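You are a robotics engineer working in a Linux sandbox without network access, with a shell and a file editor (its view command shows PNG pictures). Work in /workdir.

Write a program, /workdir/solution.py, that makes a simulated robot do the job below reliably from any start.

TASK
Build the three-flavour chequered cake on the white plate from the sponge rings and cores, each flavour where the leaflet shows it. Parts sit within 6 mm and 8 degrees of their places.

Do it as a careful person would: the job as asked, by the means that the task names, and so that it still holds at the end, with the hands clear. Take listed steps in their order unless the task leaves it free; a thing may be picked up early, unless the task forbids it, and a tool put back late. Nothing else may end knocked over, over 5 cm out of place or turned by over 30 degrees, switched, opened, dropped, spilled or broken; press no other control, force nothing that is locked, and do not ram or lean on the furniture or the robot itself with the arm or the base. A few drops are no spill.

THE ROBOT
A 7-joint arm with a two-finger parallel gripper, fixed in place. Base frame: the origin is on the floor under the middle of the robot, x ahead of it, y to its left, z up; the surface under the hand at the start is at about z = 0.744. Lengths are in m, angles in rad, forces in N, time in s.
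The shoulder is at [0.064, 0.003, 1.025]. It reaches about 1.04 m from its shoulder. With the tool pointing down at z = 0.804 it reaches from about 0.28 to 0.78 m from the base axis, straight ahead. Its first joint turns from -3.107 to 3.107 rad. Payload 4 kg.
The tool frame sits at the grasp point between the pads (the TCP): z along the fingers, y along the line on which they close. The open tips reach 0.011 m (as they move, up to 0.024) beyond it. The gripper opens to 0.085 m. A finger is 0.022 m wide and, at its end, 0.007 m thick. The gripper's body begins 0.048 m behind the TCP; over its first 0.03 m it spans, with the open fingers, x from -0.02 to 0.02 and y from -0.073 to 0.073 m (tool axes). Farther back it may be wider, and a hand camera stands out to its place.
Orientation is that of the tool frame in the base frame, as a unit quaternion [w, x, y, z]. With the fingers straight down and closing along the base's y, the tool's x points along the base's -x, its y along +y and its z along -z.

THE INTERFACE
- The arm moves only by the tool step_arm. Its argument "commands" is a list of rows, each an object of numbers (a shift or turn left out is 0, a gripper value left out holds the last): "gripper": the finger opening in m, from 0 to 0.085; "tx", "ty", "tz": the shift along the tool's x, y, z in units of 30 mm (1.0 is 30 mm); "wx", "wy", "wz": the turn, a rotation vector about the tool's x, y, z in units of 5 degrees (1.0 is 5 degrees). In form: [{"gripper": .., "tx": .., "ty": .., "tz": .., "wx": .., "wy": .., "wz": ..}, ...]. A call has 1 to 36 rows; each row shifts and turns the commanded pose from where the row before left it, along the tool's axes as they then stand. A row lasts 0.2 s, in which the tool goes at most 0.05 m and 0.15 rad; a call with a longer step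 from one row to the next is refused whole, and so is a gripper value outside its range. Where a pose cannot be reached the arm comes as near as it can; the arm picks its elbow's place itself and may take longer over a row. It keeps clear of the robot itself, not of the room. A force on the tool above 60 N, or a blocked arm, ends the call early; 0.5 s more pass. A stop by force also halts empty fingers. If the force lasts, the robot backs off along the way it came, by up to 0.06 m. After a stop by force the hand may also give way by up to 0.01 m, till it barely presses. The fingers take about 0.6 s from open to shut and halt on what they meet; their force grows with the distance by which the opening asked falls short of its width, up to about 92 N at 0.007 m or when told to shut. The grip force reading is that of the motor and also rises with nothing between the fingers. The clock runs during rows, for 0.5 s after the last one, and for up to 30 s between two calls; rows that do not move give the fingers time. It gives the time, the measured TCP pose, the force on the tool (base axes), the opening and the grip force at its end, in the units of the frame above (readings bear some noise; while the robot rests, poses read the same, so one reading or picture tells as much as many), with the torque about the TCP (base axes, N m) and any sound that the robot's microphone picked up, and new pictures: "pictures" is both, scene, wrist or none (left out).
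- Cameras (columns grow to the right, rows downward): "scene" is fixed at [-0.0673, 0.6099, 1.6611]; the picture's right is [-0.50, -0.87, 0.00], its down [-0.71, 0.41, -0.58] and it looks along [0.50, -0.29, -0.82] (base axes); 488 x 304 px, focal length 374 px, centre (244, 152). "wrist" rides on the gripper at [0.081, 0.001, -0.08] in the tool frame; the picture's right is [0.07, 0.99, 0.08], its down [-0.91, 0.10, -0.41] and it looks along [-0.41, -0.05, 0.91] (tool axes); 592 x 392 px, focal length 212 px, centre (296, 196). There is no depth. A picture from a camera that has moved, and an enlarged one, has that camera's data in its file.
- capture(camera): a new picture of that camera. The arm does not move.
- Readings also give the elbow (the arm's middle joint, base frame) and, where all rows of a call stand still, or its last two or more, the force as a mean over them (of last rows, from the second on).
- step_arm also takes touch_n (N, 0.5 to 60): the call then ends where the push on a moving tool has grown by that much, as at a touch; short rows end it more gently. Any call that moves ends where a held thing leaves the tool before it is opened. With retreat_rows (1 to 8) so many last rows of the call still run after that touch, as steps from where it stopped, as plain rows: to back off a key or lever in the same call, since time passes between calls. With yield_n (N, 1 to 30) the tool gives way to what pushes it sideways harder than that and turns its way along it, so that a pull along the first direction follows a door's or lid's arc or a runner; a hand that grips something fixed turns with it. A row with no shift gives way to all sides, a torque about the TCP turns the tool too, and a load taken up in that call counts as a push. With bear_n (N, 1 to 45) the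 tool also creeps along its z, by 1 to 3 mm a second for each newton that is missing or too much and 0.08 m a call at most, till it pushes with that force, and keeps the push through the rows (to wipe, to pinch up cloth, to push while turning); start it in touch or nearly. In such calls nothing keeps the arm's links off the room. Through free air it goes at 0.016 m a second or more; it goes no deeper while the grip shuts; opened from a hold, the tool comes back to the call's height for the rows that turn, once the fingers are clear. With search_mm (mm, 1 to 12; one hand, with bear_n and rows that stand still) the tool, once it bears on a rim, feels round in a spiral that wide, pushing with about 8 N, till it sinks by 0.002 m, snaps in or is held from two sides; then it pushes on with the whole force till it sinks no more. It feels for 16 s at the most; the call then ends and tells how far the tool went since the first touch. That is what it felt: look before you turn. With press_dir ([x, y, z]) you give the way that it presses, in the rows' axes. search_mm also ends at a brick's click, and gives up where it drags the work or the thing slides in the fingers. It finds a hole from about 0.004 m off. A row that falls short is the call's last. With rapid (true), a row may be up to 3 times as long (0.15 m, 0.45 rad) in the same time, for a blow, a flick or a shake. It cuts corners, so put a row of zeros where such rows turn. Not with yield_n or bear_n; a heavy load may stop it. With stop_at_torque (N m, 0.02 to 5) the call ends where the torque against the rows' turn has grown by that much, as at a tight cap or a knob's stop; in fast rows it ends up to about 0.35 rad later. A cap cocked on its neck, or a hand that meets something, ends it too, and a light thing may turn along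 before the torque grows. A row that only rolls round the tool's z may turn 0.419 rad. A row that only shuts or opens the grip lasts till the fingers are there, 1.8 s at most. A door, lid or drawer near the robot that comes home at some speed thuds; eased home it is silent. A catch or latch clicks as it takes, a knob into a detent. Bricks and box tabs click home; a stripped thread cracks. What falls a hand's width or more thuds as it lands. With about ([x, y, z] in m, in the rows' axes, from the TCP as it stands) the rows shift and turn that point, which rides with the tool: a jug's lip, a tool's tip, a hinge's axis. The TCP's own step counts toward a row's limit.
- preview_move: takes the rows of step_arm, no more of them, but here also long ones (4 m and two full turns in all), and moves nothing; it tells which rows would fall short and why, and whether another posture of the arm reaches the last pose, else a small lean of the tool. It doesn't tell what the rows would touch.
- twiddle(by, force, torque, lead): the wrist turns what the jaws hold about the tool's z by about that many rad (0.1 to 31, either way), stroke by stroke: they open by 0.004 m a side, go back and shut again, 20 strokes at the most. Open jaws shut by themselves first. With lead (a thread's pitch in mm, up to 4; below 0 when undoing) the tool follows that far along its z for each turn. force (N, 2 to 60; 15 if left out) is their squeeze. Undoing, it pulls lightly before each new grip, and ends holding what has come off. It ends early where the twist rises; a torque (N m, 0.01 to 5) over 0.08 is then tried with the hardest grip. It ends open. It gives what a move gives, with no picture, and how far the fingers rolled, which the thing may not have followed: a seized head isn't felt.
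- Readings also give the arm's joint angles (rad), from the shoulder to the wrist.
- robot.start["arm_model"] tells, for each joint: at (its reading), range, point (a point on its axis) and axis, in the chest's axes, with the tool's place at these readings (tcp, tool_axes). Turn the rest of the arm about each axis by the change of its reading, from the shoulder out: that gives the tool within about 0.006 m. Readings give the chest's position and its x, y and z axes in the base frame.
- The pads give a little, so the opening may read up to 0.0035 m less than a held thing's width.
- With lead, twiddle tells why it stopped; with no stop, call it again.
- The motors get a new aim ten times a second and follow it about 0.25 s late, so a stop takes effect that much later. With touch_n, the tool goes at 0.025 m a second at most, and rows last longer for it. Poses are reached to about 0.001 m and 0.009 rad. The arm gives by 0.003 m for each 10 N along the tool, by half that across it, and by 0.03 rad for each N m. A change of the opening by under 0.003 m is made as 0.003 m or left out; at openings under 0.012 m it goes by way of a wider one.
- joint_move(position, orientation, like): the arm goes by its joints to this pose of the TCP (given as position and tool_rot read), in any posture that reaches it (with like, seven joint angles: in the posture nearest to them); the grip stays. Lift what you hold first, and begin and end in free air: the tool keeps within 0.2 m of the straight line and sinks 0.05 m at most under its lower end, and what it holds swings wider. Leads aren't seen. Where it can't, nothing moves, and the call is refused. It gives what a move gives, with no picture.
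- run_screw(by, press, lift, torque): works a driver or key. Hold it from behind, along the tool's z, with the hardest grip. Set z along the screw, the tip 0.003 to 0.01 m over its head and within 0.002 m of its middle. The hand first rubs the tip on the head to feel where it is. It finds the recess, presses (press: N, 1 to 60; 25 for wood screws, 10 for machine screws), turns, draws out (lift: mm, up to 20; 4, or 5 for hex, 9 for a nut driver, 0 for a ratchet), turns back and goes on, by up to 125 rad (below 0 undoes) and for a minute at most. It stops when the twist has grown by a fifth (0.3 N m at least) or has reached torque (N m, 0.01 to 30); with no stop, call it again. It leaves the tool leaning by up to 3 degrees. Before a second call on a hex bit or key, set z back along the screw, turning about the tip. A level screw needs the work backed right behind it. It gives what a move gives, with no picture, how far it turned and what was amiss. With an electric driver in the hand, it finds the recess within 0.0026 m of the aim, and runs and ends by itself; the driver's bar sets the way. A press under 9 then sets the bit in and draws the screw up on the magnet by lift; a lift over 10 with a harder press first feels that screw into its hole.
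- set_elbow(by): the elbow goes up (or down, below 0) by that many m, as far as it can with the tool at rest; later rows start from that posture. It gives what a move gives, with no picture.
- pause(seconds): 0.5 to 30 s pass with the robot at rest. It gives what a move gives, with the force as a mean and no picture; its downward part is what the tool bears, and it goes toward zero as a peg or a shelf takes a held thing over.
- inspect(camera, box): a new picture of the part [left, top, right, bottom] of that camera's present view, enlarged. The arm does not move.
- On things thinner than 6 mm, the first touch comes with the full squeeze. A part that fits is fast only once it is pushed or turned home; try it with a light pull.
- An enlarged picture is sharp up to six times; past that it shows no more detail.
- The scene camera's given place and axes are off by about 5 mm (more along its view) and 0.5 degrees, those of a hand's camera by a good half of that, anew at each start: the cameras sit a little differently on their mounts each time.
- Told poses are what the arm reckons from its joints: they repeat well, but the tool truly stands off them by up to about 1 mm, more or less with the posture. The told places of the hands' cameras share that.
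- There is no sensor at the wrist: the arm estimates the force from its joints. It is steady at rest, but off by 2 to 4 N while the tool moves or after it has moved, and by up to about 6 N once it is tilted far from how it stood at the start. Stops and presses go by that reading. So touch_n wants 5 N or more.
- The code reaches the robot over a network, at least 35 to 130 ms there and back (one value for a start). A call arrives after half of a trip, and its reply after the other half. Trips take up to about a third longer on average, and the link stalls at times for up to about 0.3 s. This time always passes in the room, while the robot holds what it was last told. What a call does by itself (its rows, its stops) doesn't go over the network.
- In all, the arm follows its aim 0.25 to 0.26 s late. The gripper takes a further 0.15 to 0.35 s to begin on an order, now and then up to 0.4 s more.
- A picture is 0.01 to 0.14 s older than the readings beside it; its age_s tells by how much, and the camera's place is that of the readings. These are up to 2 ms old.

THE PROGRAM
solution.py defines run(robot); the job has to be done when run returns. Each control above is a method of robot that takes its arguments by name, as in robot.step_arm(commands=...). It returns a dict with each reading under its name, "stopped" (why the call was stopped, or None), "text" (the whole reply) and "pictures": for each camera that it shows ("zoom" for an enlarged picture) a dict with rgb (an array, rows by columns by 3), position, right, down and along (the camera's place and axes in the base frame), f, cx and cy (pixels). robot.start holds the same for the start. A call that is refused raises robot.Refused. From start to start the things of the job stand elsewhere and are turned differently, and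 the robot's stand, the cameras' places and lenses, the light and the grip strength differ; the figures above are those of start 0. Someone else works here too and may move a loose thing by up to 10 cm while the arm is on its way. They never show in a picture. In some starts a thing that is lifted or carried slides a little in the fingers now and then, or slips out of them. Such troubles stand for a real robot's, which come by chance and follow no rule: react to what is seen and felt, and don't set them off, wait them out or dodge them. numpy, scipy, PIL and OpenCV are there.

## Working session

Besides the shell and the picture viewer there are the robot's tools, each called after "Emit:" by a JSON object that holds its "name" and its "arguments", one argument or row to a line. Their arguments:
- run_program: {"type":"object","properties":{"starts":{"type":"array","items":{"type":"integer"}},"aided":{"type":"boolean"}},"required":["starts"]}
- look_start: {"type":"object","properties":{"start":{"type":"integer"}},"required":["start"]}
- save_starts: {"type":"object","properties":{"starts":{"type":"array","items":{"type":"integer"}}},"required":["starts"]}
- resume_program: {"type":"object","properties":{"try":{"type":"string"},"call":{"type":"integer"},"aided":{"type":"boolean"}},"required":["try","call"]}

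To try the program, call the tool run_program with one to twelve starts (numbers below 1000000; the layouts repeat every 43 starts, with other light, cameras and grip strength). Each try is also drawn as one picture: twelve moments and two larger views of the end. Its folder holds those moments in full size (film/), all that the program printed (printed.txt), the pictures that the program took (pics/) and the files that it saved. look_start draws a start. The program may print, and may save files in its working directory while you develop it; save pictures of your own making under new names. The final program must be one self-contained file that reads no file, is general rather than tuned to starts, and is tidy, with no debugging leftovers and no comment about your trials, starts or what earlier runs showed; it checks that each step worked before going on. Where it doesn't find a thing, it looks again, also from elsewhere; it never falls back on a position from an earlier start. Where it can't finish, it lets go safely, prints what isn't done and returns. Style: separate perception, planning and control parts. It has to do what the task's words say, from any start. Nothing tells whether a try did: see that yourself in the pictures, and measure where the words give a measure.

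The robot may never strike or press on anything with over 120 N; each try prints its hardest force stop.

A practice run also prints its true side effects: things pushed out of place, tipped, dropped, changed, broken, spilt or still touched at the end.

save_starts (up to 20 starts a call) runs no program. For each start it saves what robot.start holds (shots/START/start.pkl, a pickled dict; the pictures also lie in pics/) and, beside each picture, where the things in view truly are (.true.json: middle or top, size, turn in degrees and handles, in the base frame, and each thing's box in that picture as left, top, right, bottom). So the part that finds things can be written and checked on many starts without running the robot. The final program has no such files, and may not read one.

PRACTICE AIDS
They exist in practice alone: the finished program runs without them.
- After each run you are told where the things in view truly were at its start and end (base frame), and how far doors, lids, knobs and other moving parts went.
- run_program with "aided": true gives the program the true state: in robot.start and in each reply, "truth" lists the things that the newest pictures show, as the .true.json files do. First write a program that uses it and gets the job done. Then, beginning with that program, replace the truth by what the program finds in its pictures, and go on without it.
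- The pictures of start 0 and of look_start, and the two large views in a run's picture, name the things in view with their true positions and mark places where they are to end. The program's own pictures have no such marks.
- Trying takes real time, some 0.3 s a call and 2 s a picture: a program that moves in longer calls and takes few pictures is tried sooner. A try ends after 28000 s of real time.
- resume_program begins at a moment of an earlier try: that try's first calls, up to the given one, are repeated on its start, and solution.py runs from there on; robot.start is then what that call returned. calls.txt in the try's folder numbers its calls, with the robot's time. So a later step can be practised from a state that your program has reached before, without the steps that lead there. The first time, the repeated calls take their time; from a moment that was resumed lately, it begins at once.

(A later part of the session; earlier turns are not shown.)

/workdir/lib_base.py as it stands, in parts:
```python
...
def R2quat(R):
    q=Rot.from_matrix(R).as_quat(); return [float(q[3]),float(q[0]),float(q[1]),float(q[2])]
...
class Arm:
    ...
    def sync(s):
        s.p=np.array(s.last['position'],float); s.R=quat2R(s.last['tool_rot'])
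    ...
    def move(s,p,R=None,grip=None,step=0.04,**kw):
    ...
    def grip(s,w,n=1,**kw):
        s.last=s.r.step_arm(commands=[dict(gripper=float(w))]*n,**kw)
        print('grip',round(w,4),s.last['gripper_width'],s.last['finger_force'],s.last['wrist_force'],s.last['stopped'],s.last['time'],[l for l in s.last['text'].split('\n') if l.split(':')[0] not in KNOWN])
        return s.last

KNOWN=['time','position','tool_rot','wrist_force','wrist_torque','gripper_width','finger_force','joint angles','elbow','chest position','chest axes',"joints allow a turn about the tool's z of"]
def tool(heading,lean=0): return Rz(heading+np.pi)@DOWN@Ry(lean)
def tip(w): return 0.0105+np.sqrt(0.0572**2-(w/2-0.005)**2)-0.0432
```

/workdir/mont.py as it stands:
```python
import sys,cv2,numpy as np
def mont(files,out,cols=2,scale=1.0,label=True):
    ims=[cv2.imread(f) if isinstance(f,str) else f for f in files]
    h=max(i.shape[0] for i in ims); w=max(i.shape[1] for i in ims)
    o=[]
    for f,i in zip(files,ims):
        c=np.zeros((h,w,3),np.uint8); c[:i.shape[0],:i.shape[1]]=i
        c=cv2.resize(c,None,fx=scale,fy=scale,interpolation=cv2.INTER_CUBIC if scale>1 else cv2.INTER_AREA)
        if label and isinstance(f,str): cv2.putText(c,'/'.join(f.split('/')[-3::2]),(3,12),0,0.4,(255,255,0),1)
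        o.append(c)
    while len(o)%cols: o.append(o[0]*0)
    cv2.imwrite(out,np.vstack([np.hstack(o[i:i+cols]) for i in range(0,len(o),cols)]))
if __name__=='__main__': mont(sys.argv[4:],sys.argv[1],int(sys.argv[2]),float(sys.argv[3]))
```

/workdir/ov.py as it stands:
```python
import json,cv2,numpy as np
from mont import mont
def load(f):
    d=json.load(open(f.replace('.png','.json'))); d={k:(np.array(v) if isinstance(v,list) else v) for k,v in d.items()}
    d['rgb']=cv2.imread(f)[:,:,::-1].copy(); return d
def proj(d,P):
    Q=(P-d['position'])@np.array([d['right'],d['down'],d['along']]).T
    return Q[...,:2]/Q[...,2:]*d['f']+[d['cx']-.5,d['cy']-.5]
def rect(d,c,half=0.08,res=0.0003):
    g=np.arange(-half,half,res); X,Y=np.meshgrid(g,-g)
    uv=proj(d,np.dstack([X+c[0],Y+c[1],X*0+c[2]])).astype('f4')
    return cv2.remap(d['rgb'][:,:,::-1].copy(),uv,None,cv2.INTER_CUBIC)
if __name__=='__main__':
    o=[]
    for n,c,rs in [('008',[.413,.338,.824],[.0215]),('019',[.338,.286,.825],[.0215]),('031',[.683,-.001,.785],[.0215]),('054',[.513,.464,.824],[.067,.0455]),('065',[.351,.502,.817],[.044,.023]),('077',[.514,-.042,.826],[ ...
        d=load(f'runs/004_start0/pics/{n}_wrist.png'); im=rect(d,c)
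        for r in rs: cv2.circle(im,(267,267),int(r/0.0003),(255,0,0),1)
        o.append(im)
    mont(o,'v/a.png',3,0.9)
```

View /workdir/v/a.png

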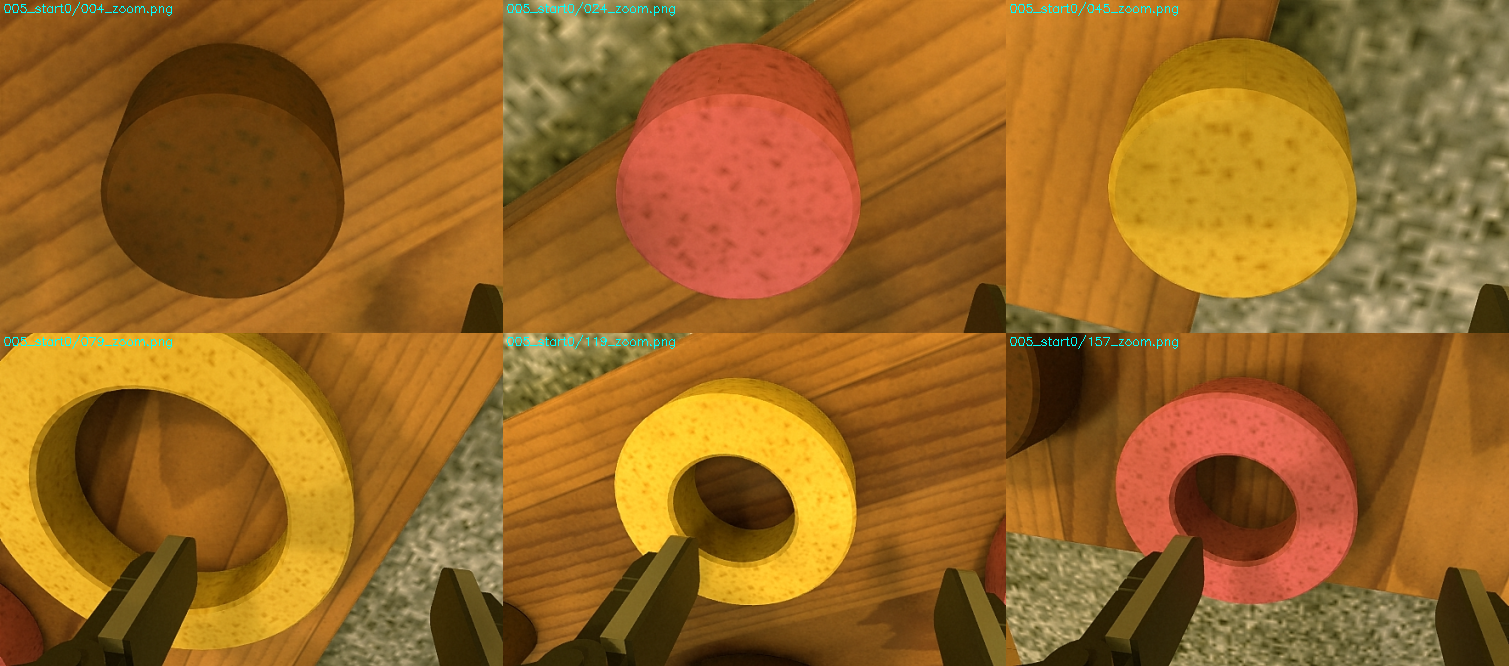

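```bash
cd /workdir; cat > m4.py <<'E'
from ov import *
import glob
fs=sorted(glob.glob('runs/005_start0/pics/*wrist.png'))[1:]
o=[]
for f in fs:
    n=int(f.split('/')[-1][:3]); d=load(f); im=d['rgb'].astype(float)
    if n<45 or n>160: continue
    m=((im[...,1]/(im[...,0]+1)>0.64)&(im[...,2]/(im[...,0]+1)<0.33)&(im[...,0]>90)).astype('u1')
    m=cv2.morphologyEx(m,cv2.MORPH_OPEN,np.ones((3,3)))
    k,l,st,c=cv2.connectedComponentsWithStats(m)
    i=1+np.argmin(np.hypot(*(c[1:]-[270,230]).T)+1000*(st[1:,4]<1500))
    print(n,st[i])
E
python3 m4.py
```

```text
50 [ 261  210   78   85 5358]
52 [ 259  210   81   85 5458]
55 [ 262  210   75   85 5133]
56 [ 259  210   81   86 5421]
60 [ 263  210   74   85 5028]
61 [ 259  210   82   85 5404]
65 [ 264  210   72   84 4898]
66 [ 259  211   82   85 5430]
70 [ 266  210   68   84 4650]
71 [ 260  210   80   85 5419]
74 [ 265  209   69   85 4641]
76 [ 260  210   81   85 5422]
85 [   57   119   265   221 27832]
86 [   57   119   270   224 28553]
90 [   78   119   242   222 24805]
91 [   78   119   247   225 24216]
95 [   78   119   242   220 23692]
96 [   78   119   249   225 24748]
100 [   86   120   233   219 23552]
101 [   79   119   244   225 24408]
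105 [   93   119   225   221 22070]
106 [   79   119   249   225 24868]
109 [  106   119   210   220 21005]
111 [   82   118   242   226 24342]
114 [  111   119   206   220 20982]
115 [   87   119   236   225 23145]
125 [  164   167   158   145 12957]
126 [  160   167   162   146 13648]
130 [  167   167   154   145 12745]
131 [  161   167   162   146 14209]
134 [  171   167   150   145 12348]
135 [  162   167   160   146 13329]
139 [  177   167   142   144 11503]
140 [  163   167   159   146 13666]
143 [  185   167   133   144 10639]
144 [  180   167   139   146 11515]
148 [ 189  168  128  142 9877]
149 [  180   167   139   146 11482]
152 [  182   167   137   145 11056]
154 [  181   167   138   146 11176]
```

```bash
cd /workdir; cat lib_base.py > solution.py; cat >> solution.py <<'E'
import builtins
def run(robot):
    a=Arm(robot)
    T={t['name']:t for t in robot.start['truth']}
    s=T['cake plate']['size'][0]/0.172/2+T['large lemon sponge ring']['size'][0]/0.138/2
    print('scale',s)
    R=tool(np.pi*0.6)
    a.last=robot.joint_move(position=[0.45,0.1,1.05],orientation=R2quat(R),like=[0.2,0.3,0,1.4,0,1.45,1.6]); a.sync()
    pl=np.array(T['cake plate']['centre']); zb=T['cake plate']['foot_top_z'][0]
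    for w in (0.02,0.045):
        a.move([pl[0],pl[1],zb+0.045],R,grip=w)
        a.move([pl[0],pl[1],zb+0.02],R,step=0.001,touch_n=5)
        print('RES touch plate',w,a.last['position'][2]-zb,a.last['wrist_force'],a.last['stopped'])
        a.move([pl[0],pl[1],zb+0.09],R)
    def tr(name):
        t=[t for t in a.last['truth'] if t['name']==name]
        return (t[0]['centre'],t[0]['tilt']) if t else None
    for name in T:
        if 'sponge' not in name or T[name]['tilt'] or np.hypot(*T[name]['centre'][:2])>0.74: continue
        if 'large' in name: mid,wall,depth,cs=0.0573*s,0.02225*s+0.001,0.025*s-0.004,[.0015,.0022,.003]
        elif 'small' in name: mid,wall,depth,cs=0.0345*s-0.0018,0.0215*s+0.003,0.012,[.001,.0016,.0022]
        else: mid,wall,depth,cs=0,0.044*s,0.010,[.002,.003]
        print('RES ---',name)
        c=np.array(T[name]['centre']); top=T[name]['foot_top_z'][1]
        R=tool(np.arctan2(c[1],c[0])+np.pi*0.5)
        g=c-R[:,1]*mid; g[2]=top+tip(wall)-depth
        a.move(g+[0,0,0.06],R,grip=wall+0.012,pictures='wrist')
        for comp in cs:
            c=np.array(tr(name)[0]); g[:2]=(c-R[:,1]*mid)[:2]
            a.move(g,R,step=0.02)
            w=float(wall-comp)
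            a.last=robot.step_arm(commands=[dict(gripper=w,tz=0.01),dict(tz=-0.01),{},{},{}])
            r0=a.last
            a.move(g+[0,0,0.035],R,step=0.01); st=a.last['stopped']; t1=tr(name)
            if st: a.move(g+[0,0,0.035],R,step=0.01)
            a.last=robot.step_arm(commands=[dict(tx=v) for v in (.3,.6,.6,.3,-.3,-.6,-.6,-.3)]*3,pictures='wrist'); t2=tr(name); st2=a.last['stopped']
            print('RES comp %.1f real %.1f F %.1f %.1f'%(comp*1e3,(wall-a.last['gripper_width'])*1e3,r0['finger_force'],a.last['finger_force']),[bool(x) for x in (r0['stopped'],st,st2)],((np.array(t1[0])-c)*1e3).round(),t1[1],((np.array(t2[0])-c-(a.last['position']-g))*1e3).round(),t2[1])
            a.move(g+[0,0,0.02],R,step=0.02)
            a.move(g+[0,0,0.001],R,step=0.01)
            a.grip(wall+0.012)
        a.move(g+[0,0,0.06],R,pictures='wrist')
E
```

```text
(no output)
```

Emit:
{"name": "run_program", "arguments": {
  "starts": [0,9,10],
  "aided": true
}}

```text
start 0: the program ran to its end; ended at 320 s after 171 calls; force stops 0; side effects: cake cocoa inner on the floor; cake lemon inner on the floor; cake cocoa outer broken; cake cherry inner broken; picture: runs/006_start0/film.png
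truly, at the start (base frame, m): cake plate middle [0.555, 0.298, 0.768], turned -67.0 degrees; large cocoa sponge ring middle [0.512, 0.462, 0.773], turned -126.0 degrees; small lemon sponge ring middle [0.35, 0.498, 0.773], turned -166.0 degrees; cherry sponge core middle [0.338, 0.286, 0.773], turned -62.0 degrees; large lemon sponge ring middle [0.574, 0.104, 0.773], turned 72.0 degrees; small cherry sponge ring middle [0.512, -0.043, 0.773], turned 98.0 degrees; cocoa sponge core middle [0.413, 0.338, 0.773], turned 136.0 degrees; large cherry sponge ring middle [0.414, 0.655, 0.773], turned 39.0 degrees; small cocoa sponge ring middle [0.396, -0.021, 0.773], turned -170.0 degrees; lemon sponge core middle [0.683, -0.001, 0.773], turned 122.0 degrees; olive work board middle [0.479, 0.286, 0.752], turned -80.0 degrees
truly, at the end (base frame, m): cake plate middle [0.487, 0.25, 0.768], turned -66.0 degrees; large cocoa sponge ring middle [0.444, 0.529, 0.77], turned -134.0 degrees; cherry sponge core middle [0.338, 0.285, 0.773], turned -64.0 degrees; large lemon sponge ring middle [0.574, 0.104, 0.773], turned 71.0 degrees; small cherry sponge ring middle [0.513, -0.043, 0.773], turned 101.0 degrees; cocoa sponge core middle [0.413, 0.338, 0.773], turned 136.0 degrees; large cherry sponge ring middle [0.412, 0.669, 0.77], turned 41.0 degrees; small cocoa sponge ring middle [0.596, -0.226, 0.016], turned 65.0 degrees; lemon sponge core middle [0.682, -0.002, 0.773], turned 122.0 degrees; jar of green olives middle [0.988, -0.122, 0.808], turned -29.0 degrees; olive work board middle [0.479, 0.286, 0.752], turned -80.0 degrees; cake leaflet middle [0.803, 0.406, 0.876], turned -77.0 degrees
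0.08 -0.04] None [1.0, -0.5, 0.5] 0.022 0.1 [-0.511, 0.813, -0.162, 1.412, 0.145, 0.929, 1.831] []
move [ 0.5643 -0.2243  0.7981] err [-0.6  0.8 -0.1] rot [ 0.08  0.08 -0.04] None [1.9, -0.3, 0.1] 0.022 0.0 [-0.51, 0.84, -0.159, 1.431, 0.152, 0.885, 1.826] []
grip 0.0359 0.036 0.0 [1.7, -0.5, 0.2] None 289.9 ['mean force: [1.81, -0.45, 0.09]']
move [ 0.5643 -0.2243  0.8571] err [-0.2  0.3 -0.2] rot [-0.25 -0.07 -0.04] None [0.5, -1.5, 0.8] 0.036 0.0 [-0.518, 0.754, -0.176, 1.388, 0.143, 1.009, 1.833] []
RES --- lemon sponge core
move [ 0.683  -0.001   0.8571] err [-0.3  0.2 -0.5] rot [ 0.08 -0.24 -0.16] None [0.7, -0.1, 0.5] 0.0553 0.1 [-0.079, 0.92, -0.178, 1.04, 0.155, 1.197, 1.485] []
move [ 0.683  -0.001   0.7971] err [-0.2 -0.4  0.5] rot [ 0.08  0.24 -0.08] None [-0.2, 0.0, 1.0] 0.0553 0.1 [-0.086, 0.988, -0.176, 1.098, 0.164, 1.07, 1.478] []
move [ 0.683  -0.001   0.8321] err [-0.5 -0.2 -0.2] rot [ 0.32 -0.16  0.32] None [1.4, -0.2, 0.0] 0.0396 1.3 [-0.068, 0.944, -0.148, 1.065, 0.134, 1.147, 1.487] []
RES comp 2.0 real 3.1 F 1.7 2.3 [False, False, False] [-1.  0. 35.] 1 [-0.  0. -0.] 0
move [ 0.683  -0.001   0.8171] err [-0.1  0.4  0.1] rot [-0.16 -0.49 -0.08] None [0.1, 0.7, 1.0] 0.0396 2.1 [-0.072, 0.96, -0.162, 1.089, 0.157, 1.103, 1.478] []
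move [ 0.683  -0.001   0.7981] err [-0.6 -0.7 -0.7] rot [ 0.    0.16 -0.08] None [0.6, 1.5, -0.4] 0.0396 1.8 [-0.08, 0.984, -0.166, 1.103, 0.155, 1.065, 1.484] []
grip 0.0547 0.0543 0.0 [0.7, 1.2, -0.4] None 306.3 ['mean force: [0.71, 1.21, -0.41]']
move [ 0.682  -0.001   0.7971] err [ 0.3 -0.4  0.4] rot [ 0.    0.16 -0.08] None [0.7, 1.2, -0.4] 0.0543 0.0 [-0.08, 0.984, -0.166, 1.105, 0.155, 1.065, 1.484] []
move [ 0.682  -0.001   0.8321] err [0.5 0.3 0.9] rot [ 0.08 -0.24 -0.08] None [0.5, 0.9, 0.0] 0.04 2.0 [-0.077, 0.942, -0.169, 1.07, 0.154, 1.141, 1.482] []
RES comp 3.0 real 2.7 F 1.4 1.7 [False, False, False] [ 0.  0. 36.] 0 [-0. -1.  1.] 0
move [ 0.682  -0.001   0.8171] err [ 0.1  0.5 -0. ] rot [ 0.08 -0.24 -0.  ] None [1.0, -0.3, 0.4] 0.04 1.5 [-0.07, 0.96, -0.154, 1.086, 0.145, 1.108, 1.485] []
move [ 0.682  -0.001   0.7981] err [-0.1  0.2  0.2] rot [ 0.08 -0.24 -0.  ] None [1.1, -0.8, -0.3] 0.04 1.3 [-0.07, 0.983, -0.154, 1.101, 0.148, 1.07, 1.482] []
grip 0.0547 0.0549 0.1 [1.1, -0.9, -0.2] None 318.9 ['mean force: [1.19, -0.84, -0.28]']
move [ 0.682  -0.001   0.8571] err [ 0.1 -0.5  0.5] rot [ 0.    0.32 -0.  ] None [1.4, -0.6, 0.5] 0.0549 0.1 [-0.08, 0.915, -0.168, 1.047, 0.138, 1.19, 1.494] []

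start 9: the program ran to its end; ended at 362 s after 194 calls; force stops 0; side effects: cake cocoa inner broken; picture: runs/006_start9/film.png
truly, at the start (base frame, m): cake plate middle [0.624, 0.223, 0.771], turned -86.0 degrees; large lemon sponge ring middle [0.587, 0.416, 0.776], turned -8.0 degrees; small cherry sponge ring middle [0.433, 0.324, 0.776], turned 8.0 degrees; cocoa sponge core middle [0.676, -0.084, 0.776], turned -57.0 degrees; large cherry sponge ring middle [0.672, 0.035, 0.776], turned 81.0 degrees; small cocoa sponge ring middle [0.476, 0.084, 0.776], turned -70.0 degrees; lemon sponge core middle [0.449, 0.226, 0.776], turned 123.0 degrees; large cocoa sponge ring middle [0.391, 0.565, 0.776], turned -142.0 degrees; small lemon sponge ring middle [0.587, -0.126, 0.776], turned 64.0 degrees; cherry sponge core middle [0.455, 0.168, 0.776], turned -57.0 degrees; olive work board middle [0.576, 0.223, 0.755], turned -76.0 degrees
truly, at the end (base frame, m): cake plate middle [0.624, 0.223, 0.771], turned -86.0 degrees; large lemon sponge ring middle [0.583, 0.417, 0.776], turned -6.0 degrees; small cherry sponge ring middle [0.429, 0.324, 0.776], turned 10.0 degrees; cocoa sponge core middle [0.678, -0.083, 0.776], turned -57.0 degrees; large cherry sponge ring middle [0.67, 0.039, 0.776], turned 86.0 degrees; small cocoa sponge ring middle [0.475, 0.087, 0.776], turned -67.0 degrees; lemon sponge core middle [0.448, 0.228, 0.776], turned 121.0 degrees; large cocoa sponge ring middle [0.387, 0.567, 0.776], turned -139.0 degrees; small lemon sponge ring middle [0.588, -0.122, 0.776], turned 66.0 degrees; cherry sponge core middle [0.455, 0.167, 0.776], turned -57.0 degrees; olive work board middle [0.576, 0.223, 0.755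], turned -76.0 degrees; cake leaflet middle [0.904, 0.17, 0.878], turned -78.0 degrees
1 ] err [-0.7 -0.4 -0.4] rot [ 0.04 -0.41 -0.02] None [1.9, -0.5, 0.2] 0.0227 2.1 [-0.333, 0.726, -0.166, 1.592, 0.157, 0.838, 1.463] []
move [ 0.5546 -0.117   0.802 ] err [ 0.5  0.4 -0.2] rot [-0.16  0.02 -0.02] None [1.2, 1.1, -0.8] 0.0227 2.0 [-0.335, 0.756, -0.166, 1.607, 0.161, 0.787, 1.461] []
grip 0.0368 0.0367 0.0 [0.9, 1.2, -1.4] None 330.1 ['mean force: [0.98, 1.22, -1.26]']
move [ 0.5546 -0.117   0.861 ] err [-0.2 -0.5 -0.4] rot [ 0.02  0.16 -0.02] None [1.1, 2.2, -0.1] 0.0367 0.1 [-0.339, 0.665, -0.162, 1.553, 0.122, 0.934, 1.496] []
RES --- cherry sponge core
move [0.455  0.168  0.8608] err [0.9 0.2 0.1] rot [ 0.31 -0.36  0.06] None [2.3, -0.4, -2.3] 0.0567 0.1 [0.169, 0.546, -0.339, 1.822, 0.248, 0.82, 1.292] []
move [0.455  0.168  0.8008] err [0.6 0.9 1. ] rot [-0.22  0.29  0.16] None [0.2, 0.0, 0.6] 0.0567 0.1 [0.19, 0.651, -0.3, 1.888, 0.297, 0.642, 1.251] []
move [0.455  0.168  0.8358] err [-0.1  0.4  0.1] rot [0.07 0.09 0.16] None [-0.9, -0.2, -1.6] 0.0429 0.4 [0.169, 0.588, -0.332, 1.855, 0.269, 0.744, 1.272] []
RES comp 2.0 real 1.7 F 0.6 0.4 [False, False, False] [ 0. -1. 35.] 0 [ 0. -1. -0.] 0
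move [0.455  0.168  0.8208] err [ 0.3  0.3 -0.7] rot [ 0.23  0.12 -0.35] None [1.6, 0.0, 0.2] 0.0429 0.8 [0.182, 0.618, -0.316, 1.868, 0.279, 0.703, 1.271] []
move [0.455  0.168  0.8018] err [ 0.4 -0.1  0.2] rot [-0.1  -0.35  0.16] None [-0.4, 0.2, 0.2] 0.0429 0.6 [0.204, 0.649, -0.291, 1.885, 0.302, 0.649, 1.241] []
grip 0.0566 0.0567 0.4 [-0.4, 0.1, 0.4] None 348.1 ['mean force: [-0.39, 0.09, 0.37]']
move [0.455  0.167  0.8008] err [-0.7 -0.5 -0.1] rot [-0.12  0.22 -0.26] None [0.2, -0.3, 0.8] 0.0567 0.1 [0.188, 0.651, -0.3, 1.894, 0.3, 0.639, 1.257] []
move [0.455  0.167  0.8358] err [0.4 0.1 0.2] rot [-0.19  0.13 -0.26] None [0.5, 0.2, -1.7] 0.0421 1.2 [0.164, 0.586, -0.333, 1.859, 0.271, 0.737, 1.281] []
RES comp 3.0 real 2.5 F 0.9 0.5 [False, False, False] [ 0.  0. 35.] 0 [ 0. -0. -0.] 0
move [0.455  0.167  0.8208] err [0.2 0.6 0.2] rot [ 0.35 -0.1  -0.26] None [1.0, 1.1, -1.6] 0.0421 0.7 [0.185, 0.616, -0.311, 1.864, 0.276, 0.709, 1.274] []
move [0.455  0.167  0.8018] err [ 0.1  0.  -0.1] rot [-0.12  0.23 -0.35] None [0.7, 1.1, -1.1] 0.0421 0.8 [0.19, 0.649, -0.297, 1.888, 0.295, 0.644, 1.262] []
grip 0.0566 0.0567 0.0 [0.1, 1.6, -0.9] None 360.7 ['mean force: [0.13, 1.5, -1.09]']
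move [0.455  0.167  0.8608] err [-1.   0.2 -1. ] rot [-0.36 -0.31 -0.35] None [1.8, 0.2, -0.8] 0.0567 0.0 [0.162, 0.541, -0.344, 1.84, 0.251, 0.799, 1.293] []

start 10: the program ran to its end; ended at 327 s after 170 calls; force stops 0; side effects: cake lemon core broken; cake cherry outer broken; picture: runs/006_start10/film.png
truly, at the start (base frame, m): cake plate middle [0.679, 0.004, 0.755], turned -103.0 degrees; large lemon sponge ring middle [0.723, 0.175, 0.761], turned 155.0 degrees; small cherry sponge ring middle [0.491, 0.178, 0.761], turned -22.0 degrees; cocoa sponge core middle [0.58, 0.184, 0.761], turned 66.0 degrees; large cherry sponge ring middle [0.587, 0.38, 0.761], turned 93.0 degrees; small cocoa sponge ring middle [0.464, -0.117, 0.761], turned -75.0 degrees; lemon sponge core middle [0.616, -0.282, 0.761], turned -151.0 degrees; large cocoa sponge ring middle [0.669, -0.168, 0.761], turned 128.0 degrees; small lemon sponge ring middle [0.505, -0.327, 0.761], turned 103.0 degrees; cherry sponge core middle [0.543, -0.028, 0.761], turned 36.0 degrees; olive work board middle [0.613, 0.01, 0.74], turned -98.0 degrees
truly, at the end (base frame, m): cake plate middle [0.679, 0.004, 0.755], turned -103.0 degrees; large lemon sponge ring middle [0.765, 0.14, 0.761], turned 161.0 degrees; small cherry sponge ring middle [0.491, 0.18, 0.761], turned -22.0 degrees; cocoa sponge core middle [0.569, 0.152, 0.761], turned 37.0 degrees; large cherry sponge ring middle [0.648, 0.213, 0.758], turned 132.0 degrees; small cocoa sponge ring middle [0.464, -0.116, 0.761], turned -72.0 degrees; lemon sponge core middle [0.616, -0.284, 0.761], turned -152.0 degrees; large cocoa sponge ring middle [0.666, -0.167, 0.761], turned 129.0 degrees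; small lemon sponge ring middle [0.505, -0.325, 0.761], turned 103.0 degrees; cherry sponge core middle [0.543, -0.026, 0.761], turned 37.0 degrees; olive work board middle [0.614, 0.009, 0.74], turned -98.0 degrees; cake leaflet middle [0.928, 0.058, 0.863], turned -97.0 degrees
-0.5, -1.3] 0.0224 2.2 [-0.663, 0.761, -0.037, 1.567, 0.031, 0.812, 1.604] []
move [ 0.4776 -0.3082  0.786 ] err [-0.1  0.4  0.2] rot [-0.11  0.2  -0.05] None [0.5, 0.5, -0.4] 0.0224 2.8 [-0.663, 0.792, -0.038, 1.578, 0.035, 0.771, 1.607] []
grip 0.0365 0.0364 0.9 [0.5, 0.5, -0.1] None 296.3 ['mean force: [0.57, 0.54, -0.13]']
move [ 0.4776 -0.3082  0.845 ] err [-0.1  0.7  0.2] rot [ 0.31 -0.09 -0.05] None [0.4, -0.1, -1.9] 0.0364 0.0 [-0.663, 0.702, -0.044, 1.525, 0.038, 0.92, 1.602] []
RES --- cherry sponge core
move [ 0.543  -0.028   0.8449] err [-0.3  0.2 -1.2] rot [-0.02 -0.65 -0.36] None [0.2, -0.8, -0.1] 0.0564 0.0 [-0.164, 0.646, -0.173, 1.663, 0.152, 0.845, 1.45] []
move [ 0.544  -0.029   0.7849] err [-0.1 -0.6 -0.7] rot [0.01 0.32 0.53] None [1.1, -0.4, -0.8] 0.0564 0.1 [-0.171, 0.75, -0.162, 1.703, 0.164, 0.7, 1.436] []
move [ 0.544  -0.029   0.8199] err [ 0.  -0.1  0.2] rot [-0.07  0.25  0.05] None [0.6, -0.1, -1.5] 0.0423 0.0 [-0.183, 0.688, -0.182, 1.681, 0.155, 0.785, 1.452] []
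RES comp 2.0 real 1.7 F 0.8 0.9 [False, False, False] [ 0.  1. 35.] 0 [-0.  1.  1.] 0
move [ 0.544  -0.029   0.8049] err [-0.3 -0.6 -0. ] rot [-0.09 -0.24  0.05] None [0.7, -0.4, 0.2] 0.0423 0.4 [-0.169, 0.712, -0.168, 1.693, 0.166, 0.749, 1.44] []
move [ 0.544  -0.029   0.7859] err [ 0.   0.9 -0.6] rot [-0.   -0.16 -0.04] None [1.0, 0.4, -0.3] 0.0423 0.6 [-0.162, 0.749, -0.161, 1.703, 0.175, 0.703, 1.429] []
grip 0.056 0.0564 0.2 [0.8, -0.3, 0.3] None 312.8 ['mean force: [0.73, -0.12, 0.09]']
move [ 0.544  -0.027   0.7849] err [-0.1 -0.2 -0.2] rot [ 0.01  0.32 -0.04] None [0.8, -0.1, -0.9] 0.0564 0.0 [-0.171, 0.75, -0.168, 1.703, 0.169, 0.703, 1.436] []
move [ 0.544  -0.027   0.8199] err [-0.7 -0.1 -0.3] rot [-0.08 -0.08 -0.04] None [0.1, -0.6, -2.4] 0.0392 2.6 [-0.171, 0.688, -0.178, 1.684, 0.164, 0.782, 1.436] []
RES comp 3.0 real 4.8 F 2.7 2.2 [False, False, False] [-1.  0. 34.] 0 [ 0.  0. -0.] 0
move [ 0.544  -0.027   0.8049] err [0.4 0.  0.5] rot [-0.09 -0.24 -0.04] None [-0.3, -0.1, -0.4] 0.0392 2.0 [-0.169, 0.714, -0.175, 1.689, 0.171, 0.752, 1.431] []
move [ 0.544  -0.027   0.7859] err [-0.5  0.3 -0.2] rot [-0.07  0.41 -0.04] None [0.8, -0.8, -0.9] 0.0392 2.0 [-0.173, 0.749, -0.175, 1.703, 0.175, 0.703, 1.431] []
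grip 0.056 0.056 0.1 [0.7, -1.1, -0.5] None 325.7 ['mean force: [0.77, -1.05, -0.67]']
move [ 0.544  -0.027   0.8449] err [-0.2 -0.3  0.9] rot [-0.17 -0.16 -0.04] None [1.0, -0.6, -1.6] 0.056 0.1 [-0.169, 0.644, -0.175, 1.66, 0.143, 0.846, 1.454] []
```

```bash
cd /workdir; for d in $(ls -d runs/* | tail -3); do echo $d; grep -E '^RES|^scale|rror' $d/printed.txt | cut -c1-200 ; done
```

```text
runs/006_start0
scale 0.9709723626558815
RES touch plate 0.02 0.035499999999999976 [-0.3, 0.0, 1.4] stopped in row 15: the force on the tool changed by as much as was asked; the commanded pose now lies on the row's line, as far along as the 
RES touch plate 0.045 0.030100000000000016 [0.0, 0.4, 1.8] stopped in row 19: the force on the tool changed by as much as was asked; the commanded pose now lies on the row's line, as far along as the 
RES --- large cocoa sponge ring
RES comp 1.5 real 1.4 F 2.3 4.2 [True, False, False] [ 0.  0. 32.] 3 [-1. -0. -5.] 4
RES comp 2.2 real 2.6 F 3.9 0.4 [False, False, True] [ 0.  0. 33.] 2 [-20.  15. -36.] 0
RES comp 3.0 real 4.7 F 29.9 0.0 [True, True, False] [-32.  27.   0.] 0 [-32.  28. -34.] 0
RES --- small lemon sponge ring
RES comp 1.0 real 0.8 F 0.9 0.2 [False, False, False] [-1.  0. 30.] 6 [-64.  20. -40.] 18
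RES comp 1.6 real 1.9 F 0.0 0.2 [False, False, False] [-130.   25. -752.] 180 [-130.   25. -788.] 180
RES comp 2.2 real 1.9 F 0.1 0.0 [False, False, False] [0. 0. 0.] 180 [ -0.   1. -35.] 180
RES --- cherry sponge core
RES comp 2.0 real 3.1 F 1.8 2.2 [False, False, False] [ 0.  1. 36.] 0 [-1.  1.  0.] 0
RES comp 3.0 real 2.7 F 1.9 1.4 [False, False, False] [ 0. -1. 36.] 0 [ 0. -1.  1.] 0
RES --- large lemon sponge ring
RES comp 1.5 real 2.2 F 3.9 5.5 [False, False, False] [-1.  0. 33.] 2 [-1. -0. -3.] 3
RES comp 2.2 real 1.8 F 2.7 4.0 [False, False, False] [-1.  0. 34.] 2 [-1.  0. -4.] 3
RES comp 3.0 real 3.0 F 7.6 5.9 [False, False, False] [-1.  0. 34.] 1 [-1. -0. -1.] 1
RES --- small cherry sponge ring
RES comp 1.0 real 1.2 F 1.4 2.1 [False, False, False] [ 0.  0. 34.] 2 [-0.  0. -2.] 4
RES comp 1.6 real 1.2 F 0.1 0.1 [True, False, False] [0. 1. 0.] 0 [ -0.   1. -35.] 0
RES comp 2.2 real 1.9 F 0.1 0.1 [False, False, False] [0. 1. 0.] 0 [  0.   2. -36.] 0
RES --- cocoa sponge core
RES comp 2.0 real 1.5 F 0.6 1.0 [False, False, False] [ 1.  0. 36.] 1 [ 0. -0.  0.] 0
RES comp 3.0 real 2.3 F 2.0 1.5 [False, False, False] [ 0.  0. 34.] 0 [-1. -0. -0.] 1
RES --- small cocoa sponge ring
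RES comp 1.0 real 0.8 F 1.4 0.1 [False, False, False] [-5.  1. 10.] 12 [ 200. -205. -792.] 180
RES comp 1.6 real 1.9 F 0.1 0.0 [False, False, False] [0. 0. 0.] 180 [ -0.   0. -35.] 180
RES comp 2.2 real 1.9 F 0.1 0.0 [False, False, False] [0. 0. 0.] 180 [  0.   0. -35.] 180
RES --- lemon sponge core
RES comp 2.0 real 3.1 F 1.7 2.3 [False, False, False] [-1.  0. 35.] 1 [-0.  0. -0.] 0
RES comp 3.0 real 2.7 F 1.4 1.7 [False, False, False] [ 0.  0. 36.] 0 [-0. -1.  1.] 0
runs/006_start10
scale 1.0
RES touch plate 0.02 0.03359999999999996 [0.7, -0.6, 0.5] stopped in row 17: the force on the tool changed by as much as was asked; the commanded pose now lies on the row's line, as far along as the t
RES touch plate 0.045 0.031200000000000006 [0.6, -0.6, 0.4] stopped in row 18: the force on the tool changed by as much as was asked; the commanded pose now lies on the row's line, as far along as the
RES --- small cherry sponge ring
RES comp 1.0 real 1.3 F 1.9 1.1 [False, False, False] [ 0.  0. 36.] 0 [-0. -0.  1.] 0
RES comp 1.6 real 1.7 F 2.1 2.0 [False, False, False] [ 0.  0. 36.] 0 [0. 0. 0.] 0
RES comp 2.2 real 2.1 F 9.7 2.9 [True, False, False] [ 0.  0. 35.] 1 [-0. -1. -1.] 1
RES --- cocoa sponge core
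RES comp 2.0 real 1.7 F 1.1 1.0 [False, False, False] [ 0.  0. 35.] 0 [-0. -0. -0.] 0
RES comp 3.0 real 2.4 F 1.0 1.1 [False, False, False] [ 0.  0. 36.] 0 [-1.  0. -0.] 0
RES --- large cherry sponge ring
RES comp 1.5 real 0.9 F 1.2 0.3 [False, False, False] [ 19. -66.  -1.] 0 [ 20. -65. -33.] 0
RES comp 2.2 real -5.2 F 48.9 48.8 [False, False, False] [ 15. -59.   1.] 0 [ 16. -57. -25.] 0
RES comp 3.0 real -3.9 F 51.7 45.8 [True, False, False] [ 19. -45.   1.] 0 [ 19. -45. -34.] 0
RES --- small cocoa sponge ring
RES comp 1.0 real 0.5 F 0.1 0.3 [True, False, False] [ 0.  1. 35.] 0 [-0.  1.  0.] 1
RES comp 1.6 real 1.3 F 1.5 1.4 [False, False, False] [ 0.  1. 35.] 0 [ 0.  1. -1.] 1
RES comp 2.2 real 2.1 F 2.6 1.5 [False, False, False] [ 0.  0. 36.] 1 [ 0.  0. -0.] 1
RES --- lemon sponge core
RES comp 2.0 real 1.7 F 0.7 1.0 [False, False, False] [ 0.  1. 34.] 0 [ 0.  0. -1.] 0
RES comp 3.0 real 2.0 F 0.1 0.3 [True, False, False] [1. 0. 0.] 0 [  1.  -0. -35.] 0
RES --- large cocoa sponge ring
RES comp 1.5 real 1.3 F 0.4 0.9 [True, False, False] [ 0.  0. 35.] 0 [-0.  2. -1.] 2
RES comp 2.2 real 2.0 F 4.0 1.7 [False, False, False] [-1.  1. 34.] 1 [-0.  1. -1.] 1
RES comp 3.0 real 2.5 F 4.8 3.0 [False, False, False] [ 0.  2. 36.] 0 [-1.  1. -1.] 1
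RES --- small lemon sponge ring
RES comp 1.0 real 0.5 F 1.3 0.7 [False, False, False] [ 0.  0. 35.] 0 [-0.  1. -0.] 0
RES comp 1.6 real 1.3 F 2.3 1.3 [False, False, False] [ 0.  1. 34.] 1 [-0. -0. -0.] 1
RES comp 2.2 real 2.1 F 3.0 2.3 [False, False, False] [ 0.  0. 35.] 0 [-0. -0.  0.] 0
RES --- cherry sponge core
RES comp 2.0 real 1.7 F 0.8 0.9 [False, False, False] [ 0.  1. 35.] 0 [-0.  1.  1.] 0
RES comp 3.0 real 4.8 F 2.7 2.2 [False, False, False] [-1.  0. 34.] 0 [ 0.  0. -0.] 0
runs/006_start9
scale 1.0130603302999663
RES touch plate 0.02 0.033299999999999996 [2.4, -0.3, -0.3] stopped in row 16: the force on the tool changed by as much as was asked; the commanded pose now lies on the row's line, as far along as the
RES touch plate 0.045 0.03069999999999995 [1.7, -0.6, 0.8] stopped in row 20: the force on the tool changed by as much as was asked; the commanded pose now lies on the row's line, as far along as the 
RES --- large lemon sponge ring
RES comp 1.5 real 1.1 F 3.1 2.2 [False, False, False] [-1.  0. 34.] 2 [-1. -0. -2.] 2
RES comp 2.2 real 1.9 F 4.9 3.1 [False, False, False] [-1.  0. 35.] 1 [-2.  1. -1.] 1
RES comp 3.0 real 2.7 F 4.8 3.4 [False, False, False] [-1.  1. 35.] 1 [-1.  0. -0.] 1
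RES --- small cherry sponge ring
RES comp 1.0 real 0.8 F 0.7 0.8 [False, False, False] [-2.  1. 34.] 1 [-1.  0. -1.] 1
RES comp 1.6 real 2.1 F 1.8 1.0 [False, False, False] [-1.  1. 36.] 0 [-1.  0. -1.] 1
RES comp 2.2 real 1.6 F 0.1 1.5 [True, False, False] [-1.  1. 31.] 1 [-1.  0. -4.] 1
RES --- cocoa sponge core
RES comp 2.0 real 1.4 F 0.8 0.3 [False, False, False] [ 1.  0. 35.] 0 [-1.  1.  0.] 0
RES comp 3.0 real 4.6 F 2.0 1.8 [False, False, False] [ 0.  0. 33.] 0 [-0.  0. -1.] 0
RES --- large cherry sponge ring
RES comp 1.5 real 1.1 F 2.2 1.9 [False, False, False] [-2.  1. 34.] 3 [-1.  0. -2.] 4
RES comp 2.2 real 1.9 F 2.9 2.1 [False, False, False] [-1.  1. 36.] 0 [-1.  1. -0.] 1
RES comp 3.0 real 2.7 F 3.5 3.0 [False, False, False] [-2.  1. 36.] 0 [-1.  1. -1.] 0
RES --- small cocoa sponge ring
RES comp 1.0 real 0.8 F 1.5 0.8 [False, False, False] [-1.  1. 35.] 0 [-0.  1. -0.] 0
RES comp 1.6 real 1.6 F 1.8 1.7 [False, False, False] [ 0.  2. 36.] 0 [0. 1. 1.] 0
RES comp 2.2 real 1.6 F 2.4 0.5 [True, False, False] [-1.  1. 32.] 1 [-1.  1. -3.] 1
RES --- lemon sponge core
RES comp 2.0 real 1.7 F 0.4 0.0 [True, False, False] [-1.  0.  0.] 0 [ -1.  -1. -35.] 0
RES comp 3.0 real 2.5 F 1.0 0.9 [False, False, False] [-1.  0. 36.] 0 [-0. -0.  1.] 0
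RES --- large cocoa sponge ring
RES comp 1.5 real 1.1 F 2.5 1.4 [False, True, False] [-1.  0. 23.] 4 [-2.  1. -3.] 4
RES comp 2.2 real 1.6 F 4.6 4.9 [False, False, False] [-1.  0. 35.] 2 [ -2.  -1. -10.] 9
RES comp 3.0 real 2.7 F 4.2 3.5 [False, False, False] [-1.  1. 34.] 0 [-2.  0. -1.] 1
RES --- small lemon sponge ring
RES comp 1.0 real 0.8 F 1.4 1.1 [False, False, False] [ 0.  1. 36.] 0 [-0.  1.  1.] 0
RES comp 1.6 real 1.6 F 2.1 1.8 [False, False, False] [ 0.  2. 36.] 0 [-0.  1.  1.] 0
RES comp 2.2 real 2.1 F 1.5 1.7 [True, False, False] [ 0.  1. 35.] 0 [-1.  2. -1.] 0
RES --- cherry sponge core
RES comp 2.0 real 1.7 F 0.6 0.4 [False, False, False] [ 0. -1. 35.] 0 [ 0. -1. -0.] 0
RES comp 3.0 real 2.5 F 0.9 0.5 [False, False, False] [ 0.  0. 35.] 0 [ 0. -0. -0.] 0
```

```bash
cd /workdir; cat lib_base.py > solution.py; cat >> solution.py <<'E'
def run(robot):
    t=[0]
    def go(rows,tag,**kw):
        r=robot.step_arm(commands=rows,**kw)
        print(tag,'->',round(r['gripper_width']*1e3,1),r['finger_force'],'dt %.1f'%(r['time']-t[0]),r['stopped'],[l for l in r['text'].split('\n') if l.split(':')[0] not in KNOWN+['mean force']]); t[0]=r['time']
    go([dict(gripper=0.02,tz=0.01)],'big, tiny move')
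    r=robot.capture(camera='wrist'); print({k:v for k,v in r.items() if k not in('pictures','truth')})
    go([dict(gripper=0.085)],'open')
    go([dict(gripper=0.02,tz=0.1)],'big, 3mm move')
    for i in range(5): r=robot.capture(camera='wrist'); print(r.get('gripper_width'),r.get('time'))
    go([dict(gripper=0.04)],'40')
    for w in np.arange(39.5,31,-0.5): go([dict(gripper=w/1e3)],'still %.1f'%w)
    go([dict(gripper=0.04)],'40')
    for w in np.arange(39,31,-1): go([dict(gripper=w/1e3)],'still %.1f'%w)
    go([dict(gripper=0.04)],'40')
    for w in np.arange(38,29,-2): go([dict(gripper=w/1e3)],'still %.1f'%w)
    go([dict(gripper=0.04)],'40')
    for i,w in enumerate(np.arange(39.5,31,-0.5)): go([dict(gripper=w/1e3,tz=0.05*(-1)**i),{}],'moving %.1f'%w)
    for e in (36,35,34,33):
        go([dict(gripper=0.04)],'40')
        go([dict(gripper=w/1e3) for w in np.arange(39.5,e-.1,-0.5)],'ramp still %.1f'%e)
    for e in (36,35,34,33):
        go([dict(gripper=0.04)],'40')
        go([dict(gripper=w/1e3,tz=0.05*(-1)**i) for i,w in enumerate(np.arange(39.5,e-.1,-0.5))]+[{}],'ramp moving %.1f'%e)
    print('.'*2000)
E
```

```text
(no output)
```

Emit:
{"name": "run_program", "arguments": {
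  "starts": [0],
  "aided": true
}}

```text
start 0: the program ran to its end; ended at 86 s after 76 calls; force stops 0; side effects: none; picture: runs/007_start0/film.png
truly, at the start (base frame, m): cake plate middle [0.555, 0.298, 0.768], turned -67.0 degrees; large cocoa sponge ring middle [0.512, 0.462, 0.773], turned -126.0 degrees; small lemon sponge ring middle [0.35, 0.498, 0.773], turned -166.0 degrees; cherry sponge core middle [0.338, 0.286, 0.773], turned -62.0 degrees; large lemon sponge ring middle [0.574, 0.104, 0.773], turned 72.0 degrees; small cherry sponge ring middle [0.512, -0.043, 0.773], turned 98.0 degrees; cocoa sponge core middle [0.413, 0.338, 0.773], turned 136.0 degrees; large cherry sponge ring middle [0.414, 0.655, 0.773], turned 39.0 degrees; small cocoa sponge ring middle [0.396, -0.021, 0.773], turned -170.0 degrees; lemon sponge core middle [0.683, -0.001, 0.773], turned 122.0 degrees; olive work board middle [0.479, 0.286, 0.752], turned -80.0 degrees
truly, at the end (base frame, m): cake plate middle [0.555, 0.298, 0.768], turned -67.0 degrees; large cocoa sponge ring middle [0.512, 0.462, 0.773], turned -126.0 degrees; small lemon sponge ring middle [0.35, 0.498, 0.773], turned -166.0 degrees; cherry sponge core middle [0.338, 0.286, 0.773], turned -62.0 degrees; large lemon sponge ring middle [0.574, 0.104, 0.773], turned 72.0 degrees; small cherry sponge ring middle [0.512, -0.043, 0.773], turned 98.0 degrees; cocoa sponge core middle [0.413, 0.338, 0.773], turned 136.0 degrees; large cherry sponge ring middle [0.414, 0.655, 0.773], turned 39.0 degrees; small cocoa sponge ring middle [0.396, -0.021, 0.773], turned -170.0 degrees; lemon sponge core middle [0.683, -0.001, 0.773], turned 122.0 degrees; olive work board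 middle [0.479, 0.286, 0.752], turned -80.0 degrees
t 1.2 None []
ramp still 35.0 -> 36.8 0.0 dt 2.6 None []
40 -> 39.6 0.0 dt 1.3 None []
ramp still 34.0 -> 33.5 0.1 dt 3.4 None []
40 -> 39.6 0.0 dt 1.0 None []
ramp still 33.0 -> 33.5 0.3 dt 3.5 None []
40 -> 40.0 0.0 dt 1.1 None []
ramp moving 36.0 -> 36.8 0.1 dt 2.4 None []
40 -> 39.6 0.1 dt 1.2 None []
ramp moving 35.0 -> 36.8 0.1 dt 2.8 None []
40 -> 40.0 0.1 dt 1.3 None []
ramp moving 34.0 -> 34.1 0.4 dt 3.1 None []
40 -> 40.0 0.0 dt 1.2 None []
ramp moving 33.0 -> 33.5 0.0 dt 3.6 None []
.........................................................................................................................................................................................................................................................................................................................................................................................................................................................................................................................................................................................................................................................................................................................................................................................................................................................................................................................................................................................................................................................................................................................................................................................................................................................................................................................................................................................................................................................................................................................................................................................................................................................................................................................................................................................................................................................................................................................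.......................................................................................................................................................
```

```bash
cd /workdir; for d in $(ls -d runs/* | tail -1); do echo $d; cat $d/printed.txt | cut -c1-200 ; done
```

```text
runs/007_start0
big, tiny move -> 20.4 0.1 dt 1.6 None []
{'stopped': None, 'text': 'taken', 'taken': ''}
open -> 85.2 0.1 dt 1.4 None []
big, 3mm move -> 20.0 0.0 dt 1.2 None []
None None
None None
None None
None None
None None
40 -> 40.0 0.0 dt 1.5 None []
still 39.5 -> 40.0 0.2 dt 0.8 None []
still 39.0 -> 40.0 0.1 dt 0.8 None []
still 38.5 -> 40.0 0.4 dt 0.7 None []
still 38.0 -> 36.8 0.1 dt 1.3 None []
still 37.5 -> 36.8 0.0 dt 0.8 None []
still 37.0 -> 36.8 0.1 dt 0.7 None []
still 36.5 -> 36.8 0.0 dt 0.8 None []
still 36.0 -> 36.8 0.4 dt 0.8 None []
still 35.5 -> 36.8 0.1 dt 0.7 None []
still 35.0 -> 34.1 0.0 dt 1.3 None []
still 34.5 -> 34.1 0.4 dt 0.8 None []
still 34.0 -> 34.1 0.1 dt 0.7 None []
still 33.5 -> 34.1 0.2 dt 0.8 None []
still 33.0 -> 34.1 0.1 dt 0.7 None []
still 32.5 -> 34.1 0.0 dt 0.8 None []
still 32.0 -> 30.8 0.1 dt 1.3 None []
still 31.5 -> 30.8 0.0 dt 0.7 None []
40 -> 40.0 0.0 dt 1.2 None []
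still 39.0 -> 40.0 0.1 dt 0.8 None []
still 38.0 -> 36.8 0.0 dt 1.2 None []
still 37.0 -> 36.8 0.1 dt 0.8 None []
still 36.0 -> 36.8 0.1 dt 0.7 None []
still 35.0 -> 34.1 0.0 dt 1.3 None []
still 34.0 -> 34.1 0.0 dt 0.8 None []
still 33.0 -> 34.1 0.1 dt 0.7 None []
still 32.0 -> 30.8 0.1 dt 1.3 None []
40 -> 40.0 0.1 dt 1.1 None []
still 38.0 -> 36.8 0.0 dt 1.3 None []
still 36.0 -> 36.8 0.0 dt 0.8 None []
still 34.0 -> 34.1 0.1 dt 1.2 None []
still 32.0 -> 30.8 0.0 dt 1.3 None []
still 30.0 -> 30.8 0.1 dt 0.8 None []
40 -> 39.6 0.0 dt 1.1 None []
moving 39.5 -> 40.0 0.0 dt 1.0 None []
moving 39.0 -> 39.6 0.1 dt 0.9 None []
moving 38.5 -> 39.6 0.1 dt 1.0 None []
moving 38.0 -> 36.8 0.1 dt 1.5 None []
moving 37.5 -> 36.8 0.0 dt 0.9 None []
moving 37.0 -> 36.8 0.1 dt 1.0 None []
moving 36.5 -> 36.8 0.0 dt 0.9 None []
moving 36.0 -> 36.8 0.1 dt 1.0 None []
moving 35.5 -> 36.8 0.0 dt 1.0 None []
moving 35.0 -> 34.1 0.1 dt 0.9 None []
moving 34.5 -> 34.1 0.0 dt 1.0 None []
moving 34.0 -> 34.1 0.1 dt 0.9 None []
moving 33.5 -> 34.1 0.0 dt 1.0 None []
moving 33.0 -> 34.1 0.0 dt 1.0 None []
moving 32.5 -> 34.1 0.1 dt 0.9 None []
moving 32.0 -> 30.8 0.0 dt 1.0 None []
moving 31.5 -> 30.8 0.1 dt 1.0 None []
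40 -> 39.6 0.0 dt 1.1 None []
ramp still 36.0 -> 36.8 0.1 dt 2.2 None []
40 -> 39.6 0.2 dt 1.2 None []
ramp still 35.0 -> 36.8 0.0 dt 2.6 None []
40 -> 39.6 0.0 dt 1.3 None []
ramp still 34.0 -> 33.5 0.1 dt 3.4 None []
40 -> 39.6 0.0 dt 1.0 None []
ramp still 33.0 -> 33.5 0.3 dt 3.5 None []
40 -> 40.0 0.0 dt 1.1 None []
ramp moving 36.0 -> 36.8 0.1 dt 2.4 None []
40 -> 39.6 0.1 dt 1.2 None []
ramp moving 35.0 -> 36.8 0.1 dt 2.8 None []
40 -> 40.0 0.1 dt 1.3 None []
ramp moving 34.0 -> 34.1 0.4 dt 3.1 None []
40 -> 40.0 0.0 dt 1.2 None []
ramp moving 33.0 -> 33.5 0.0 dt 3.6 None []
........................................................................................................................................................................................................
```

```bash
cd /workdir; cat lib_base.py > solution.py; cat >> solution.py <<'E'
def run(robot):
    a=Arm(robot)
    T={t['name']:t for t in robot.start['truth']}
    s=T['cake plate']['size'][0]/0.172/2+T['large lemon sponge ring']['size'][0]/0.138/2
    print('scale',s)
    R=tool(np.pi*0.6)
    a.last=robot.joint_move(position=[0.45,0.1,1.05],orientation=R2quat(R),like=[0.2,0.3,0,1.4,0,1.45,1.6]); a.sync()
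    def tr(name):
        t=[t for t in a.last['truth'] if t['name']==name]
        return (t[0]['centre'],t[0]['tilt']) if t else None
    rng=np.random.default_rng(int(s*1e4))
    for name in T:
        if 'sponge' not in name or T[name]['tilt'] or np.hypot(*T[name]['centre'][:2])>0.74: continue
        if 'large' in name: mid,wall,depth,cs=0.0573*s,0.02225*s+0.001,0.025*s-0.004,[.0020,.0026]
        elif 'small' in name: mid,wall,depth,cs=0.0345*s-0.0018,0.0215*s+0.003,0.012,[.0015,.0021]
        else: mid,wall,depth,cs=0,0.044*s,0.010,[.0015,.0025]
        print('RES ---',name)
        c=np.array(T[name]['centre']); top=T[name]['foot_top_z'][1]
        R=tool(np.arctan2(c[1],c[0])+np.pi*0.5)
        g=c-R[:,1]*mid; g[2]=top+tip(wall)-depth
        a.move(g+[0,0,0.06],R,grip=wall+0.012,pictures='wrist')
        a.move(g+[0,0,0.028],R)
        c=np.array(tr(name)[0]); g[:2]=(c-R[:,1]*mid)[:2]
        a.move(g+[0,0,0.028],R)
        a.move(g,R,step=0.02)
        for gap in (0.0031,0.012):
          for comp in cs:
            out=[]
            for k in range(4 if gap<0.01 else 2):
                w=float(wall-comp+rng.uniform(-2e-4,2e-4))
                r1=robot.step_arm(commands=[dict(gripper=w+0.012),dict(gripper=w+gap)])
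                r=r0=robot.step_arm(commands=[dict(gripper=w),{},{}])
                if r0['stopped']: r=robot.pause(seconds=1.5)
                out.append('%s%.1fs e%+.1f F%.1f'%('STOP(%.1f) '%((r0['gripper_width']-w)*1e3) if r0['stopped'] else '',r0['time']-r1['time'],(r['gripper_width']-w)*1e3,r['finger_force']))
            print('RES gap %.1f comp %.1f: '%(gap*1e3,comp*1e3),' | '.join(out))
        a.grip(wall+0.012)
        a.move(g+[0,0,0.06],R,pictures='wrist')
    print('.'*2000)
E
```

```text
(no output)
```

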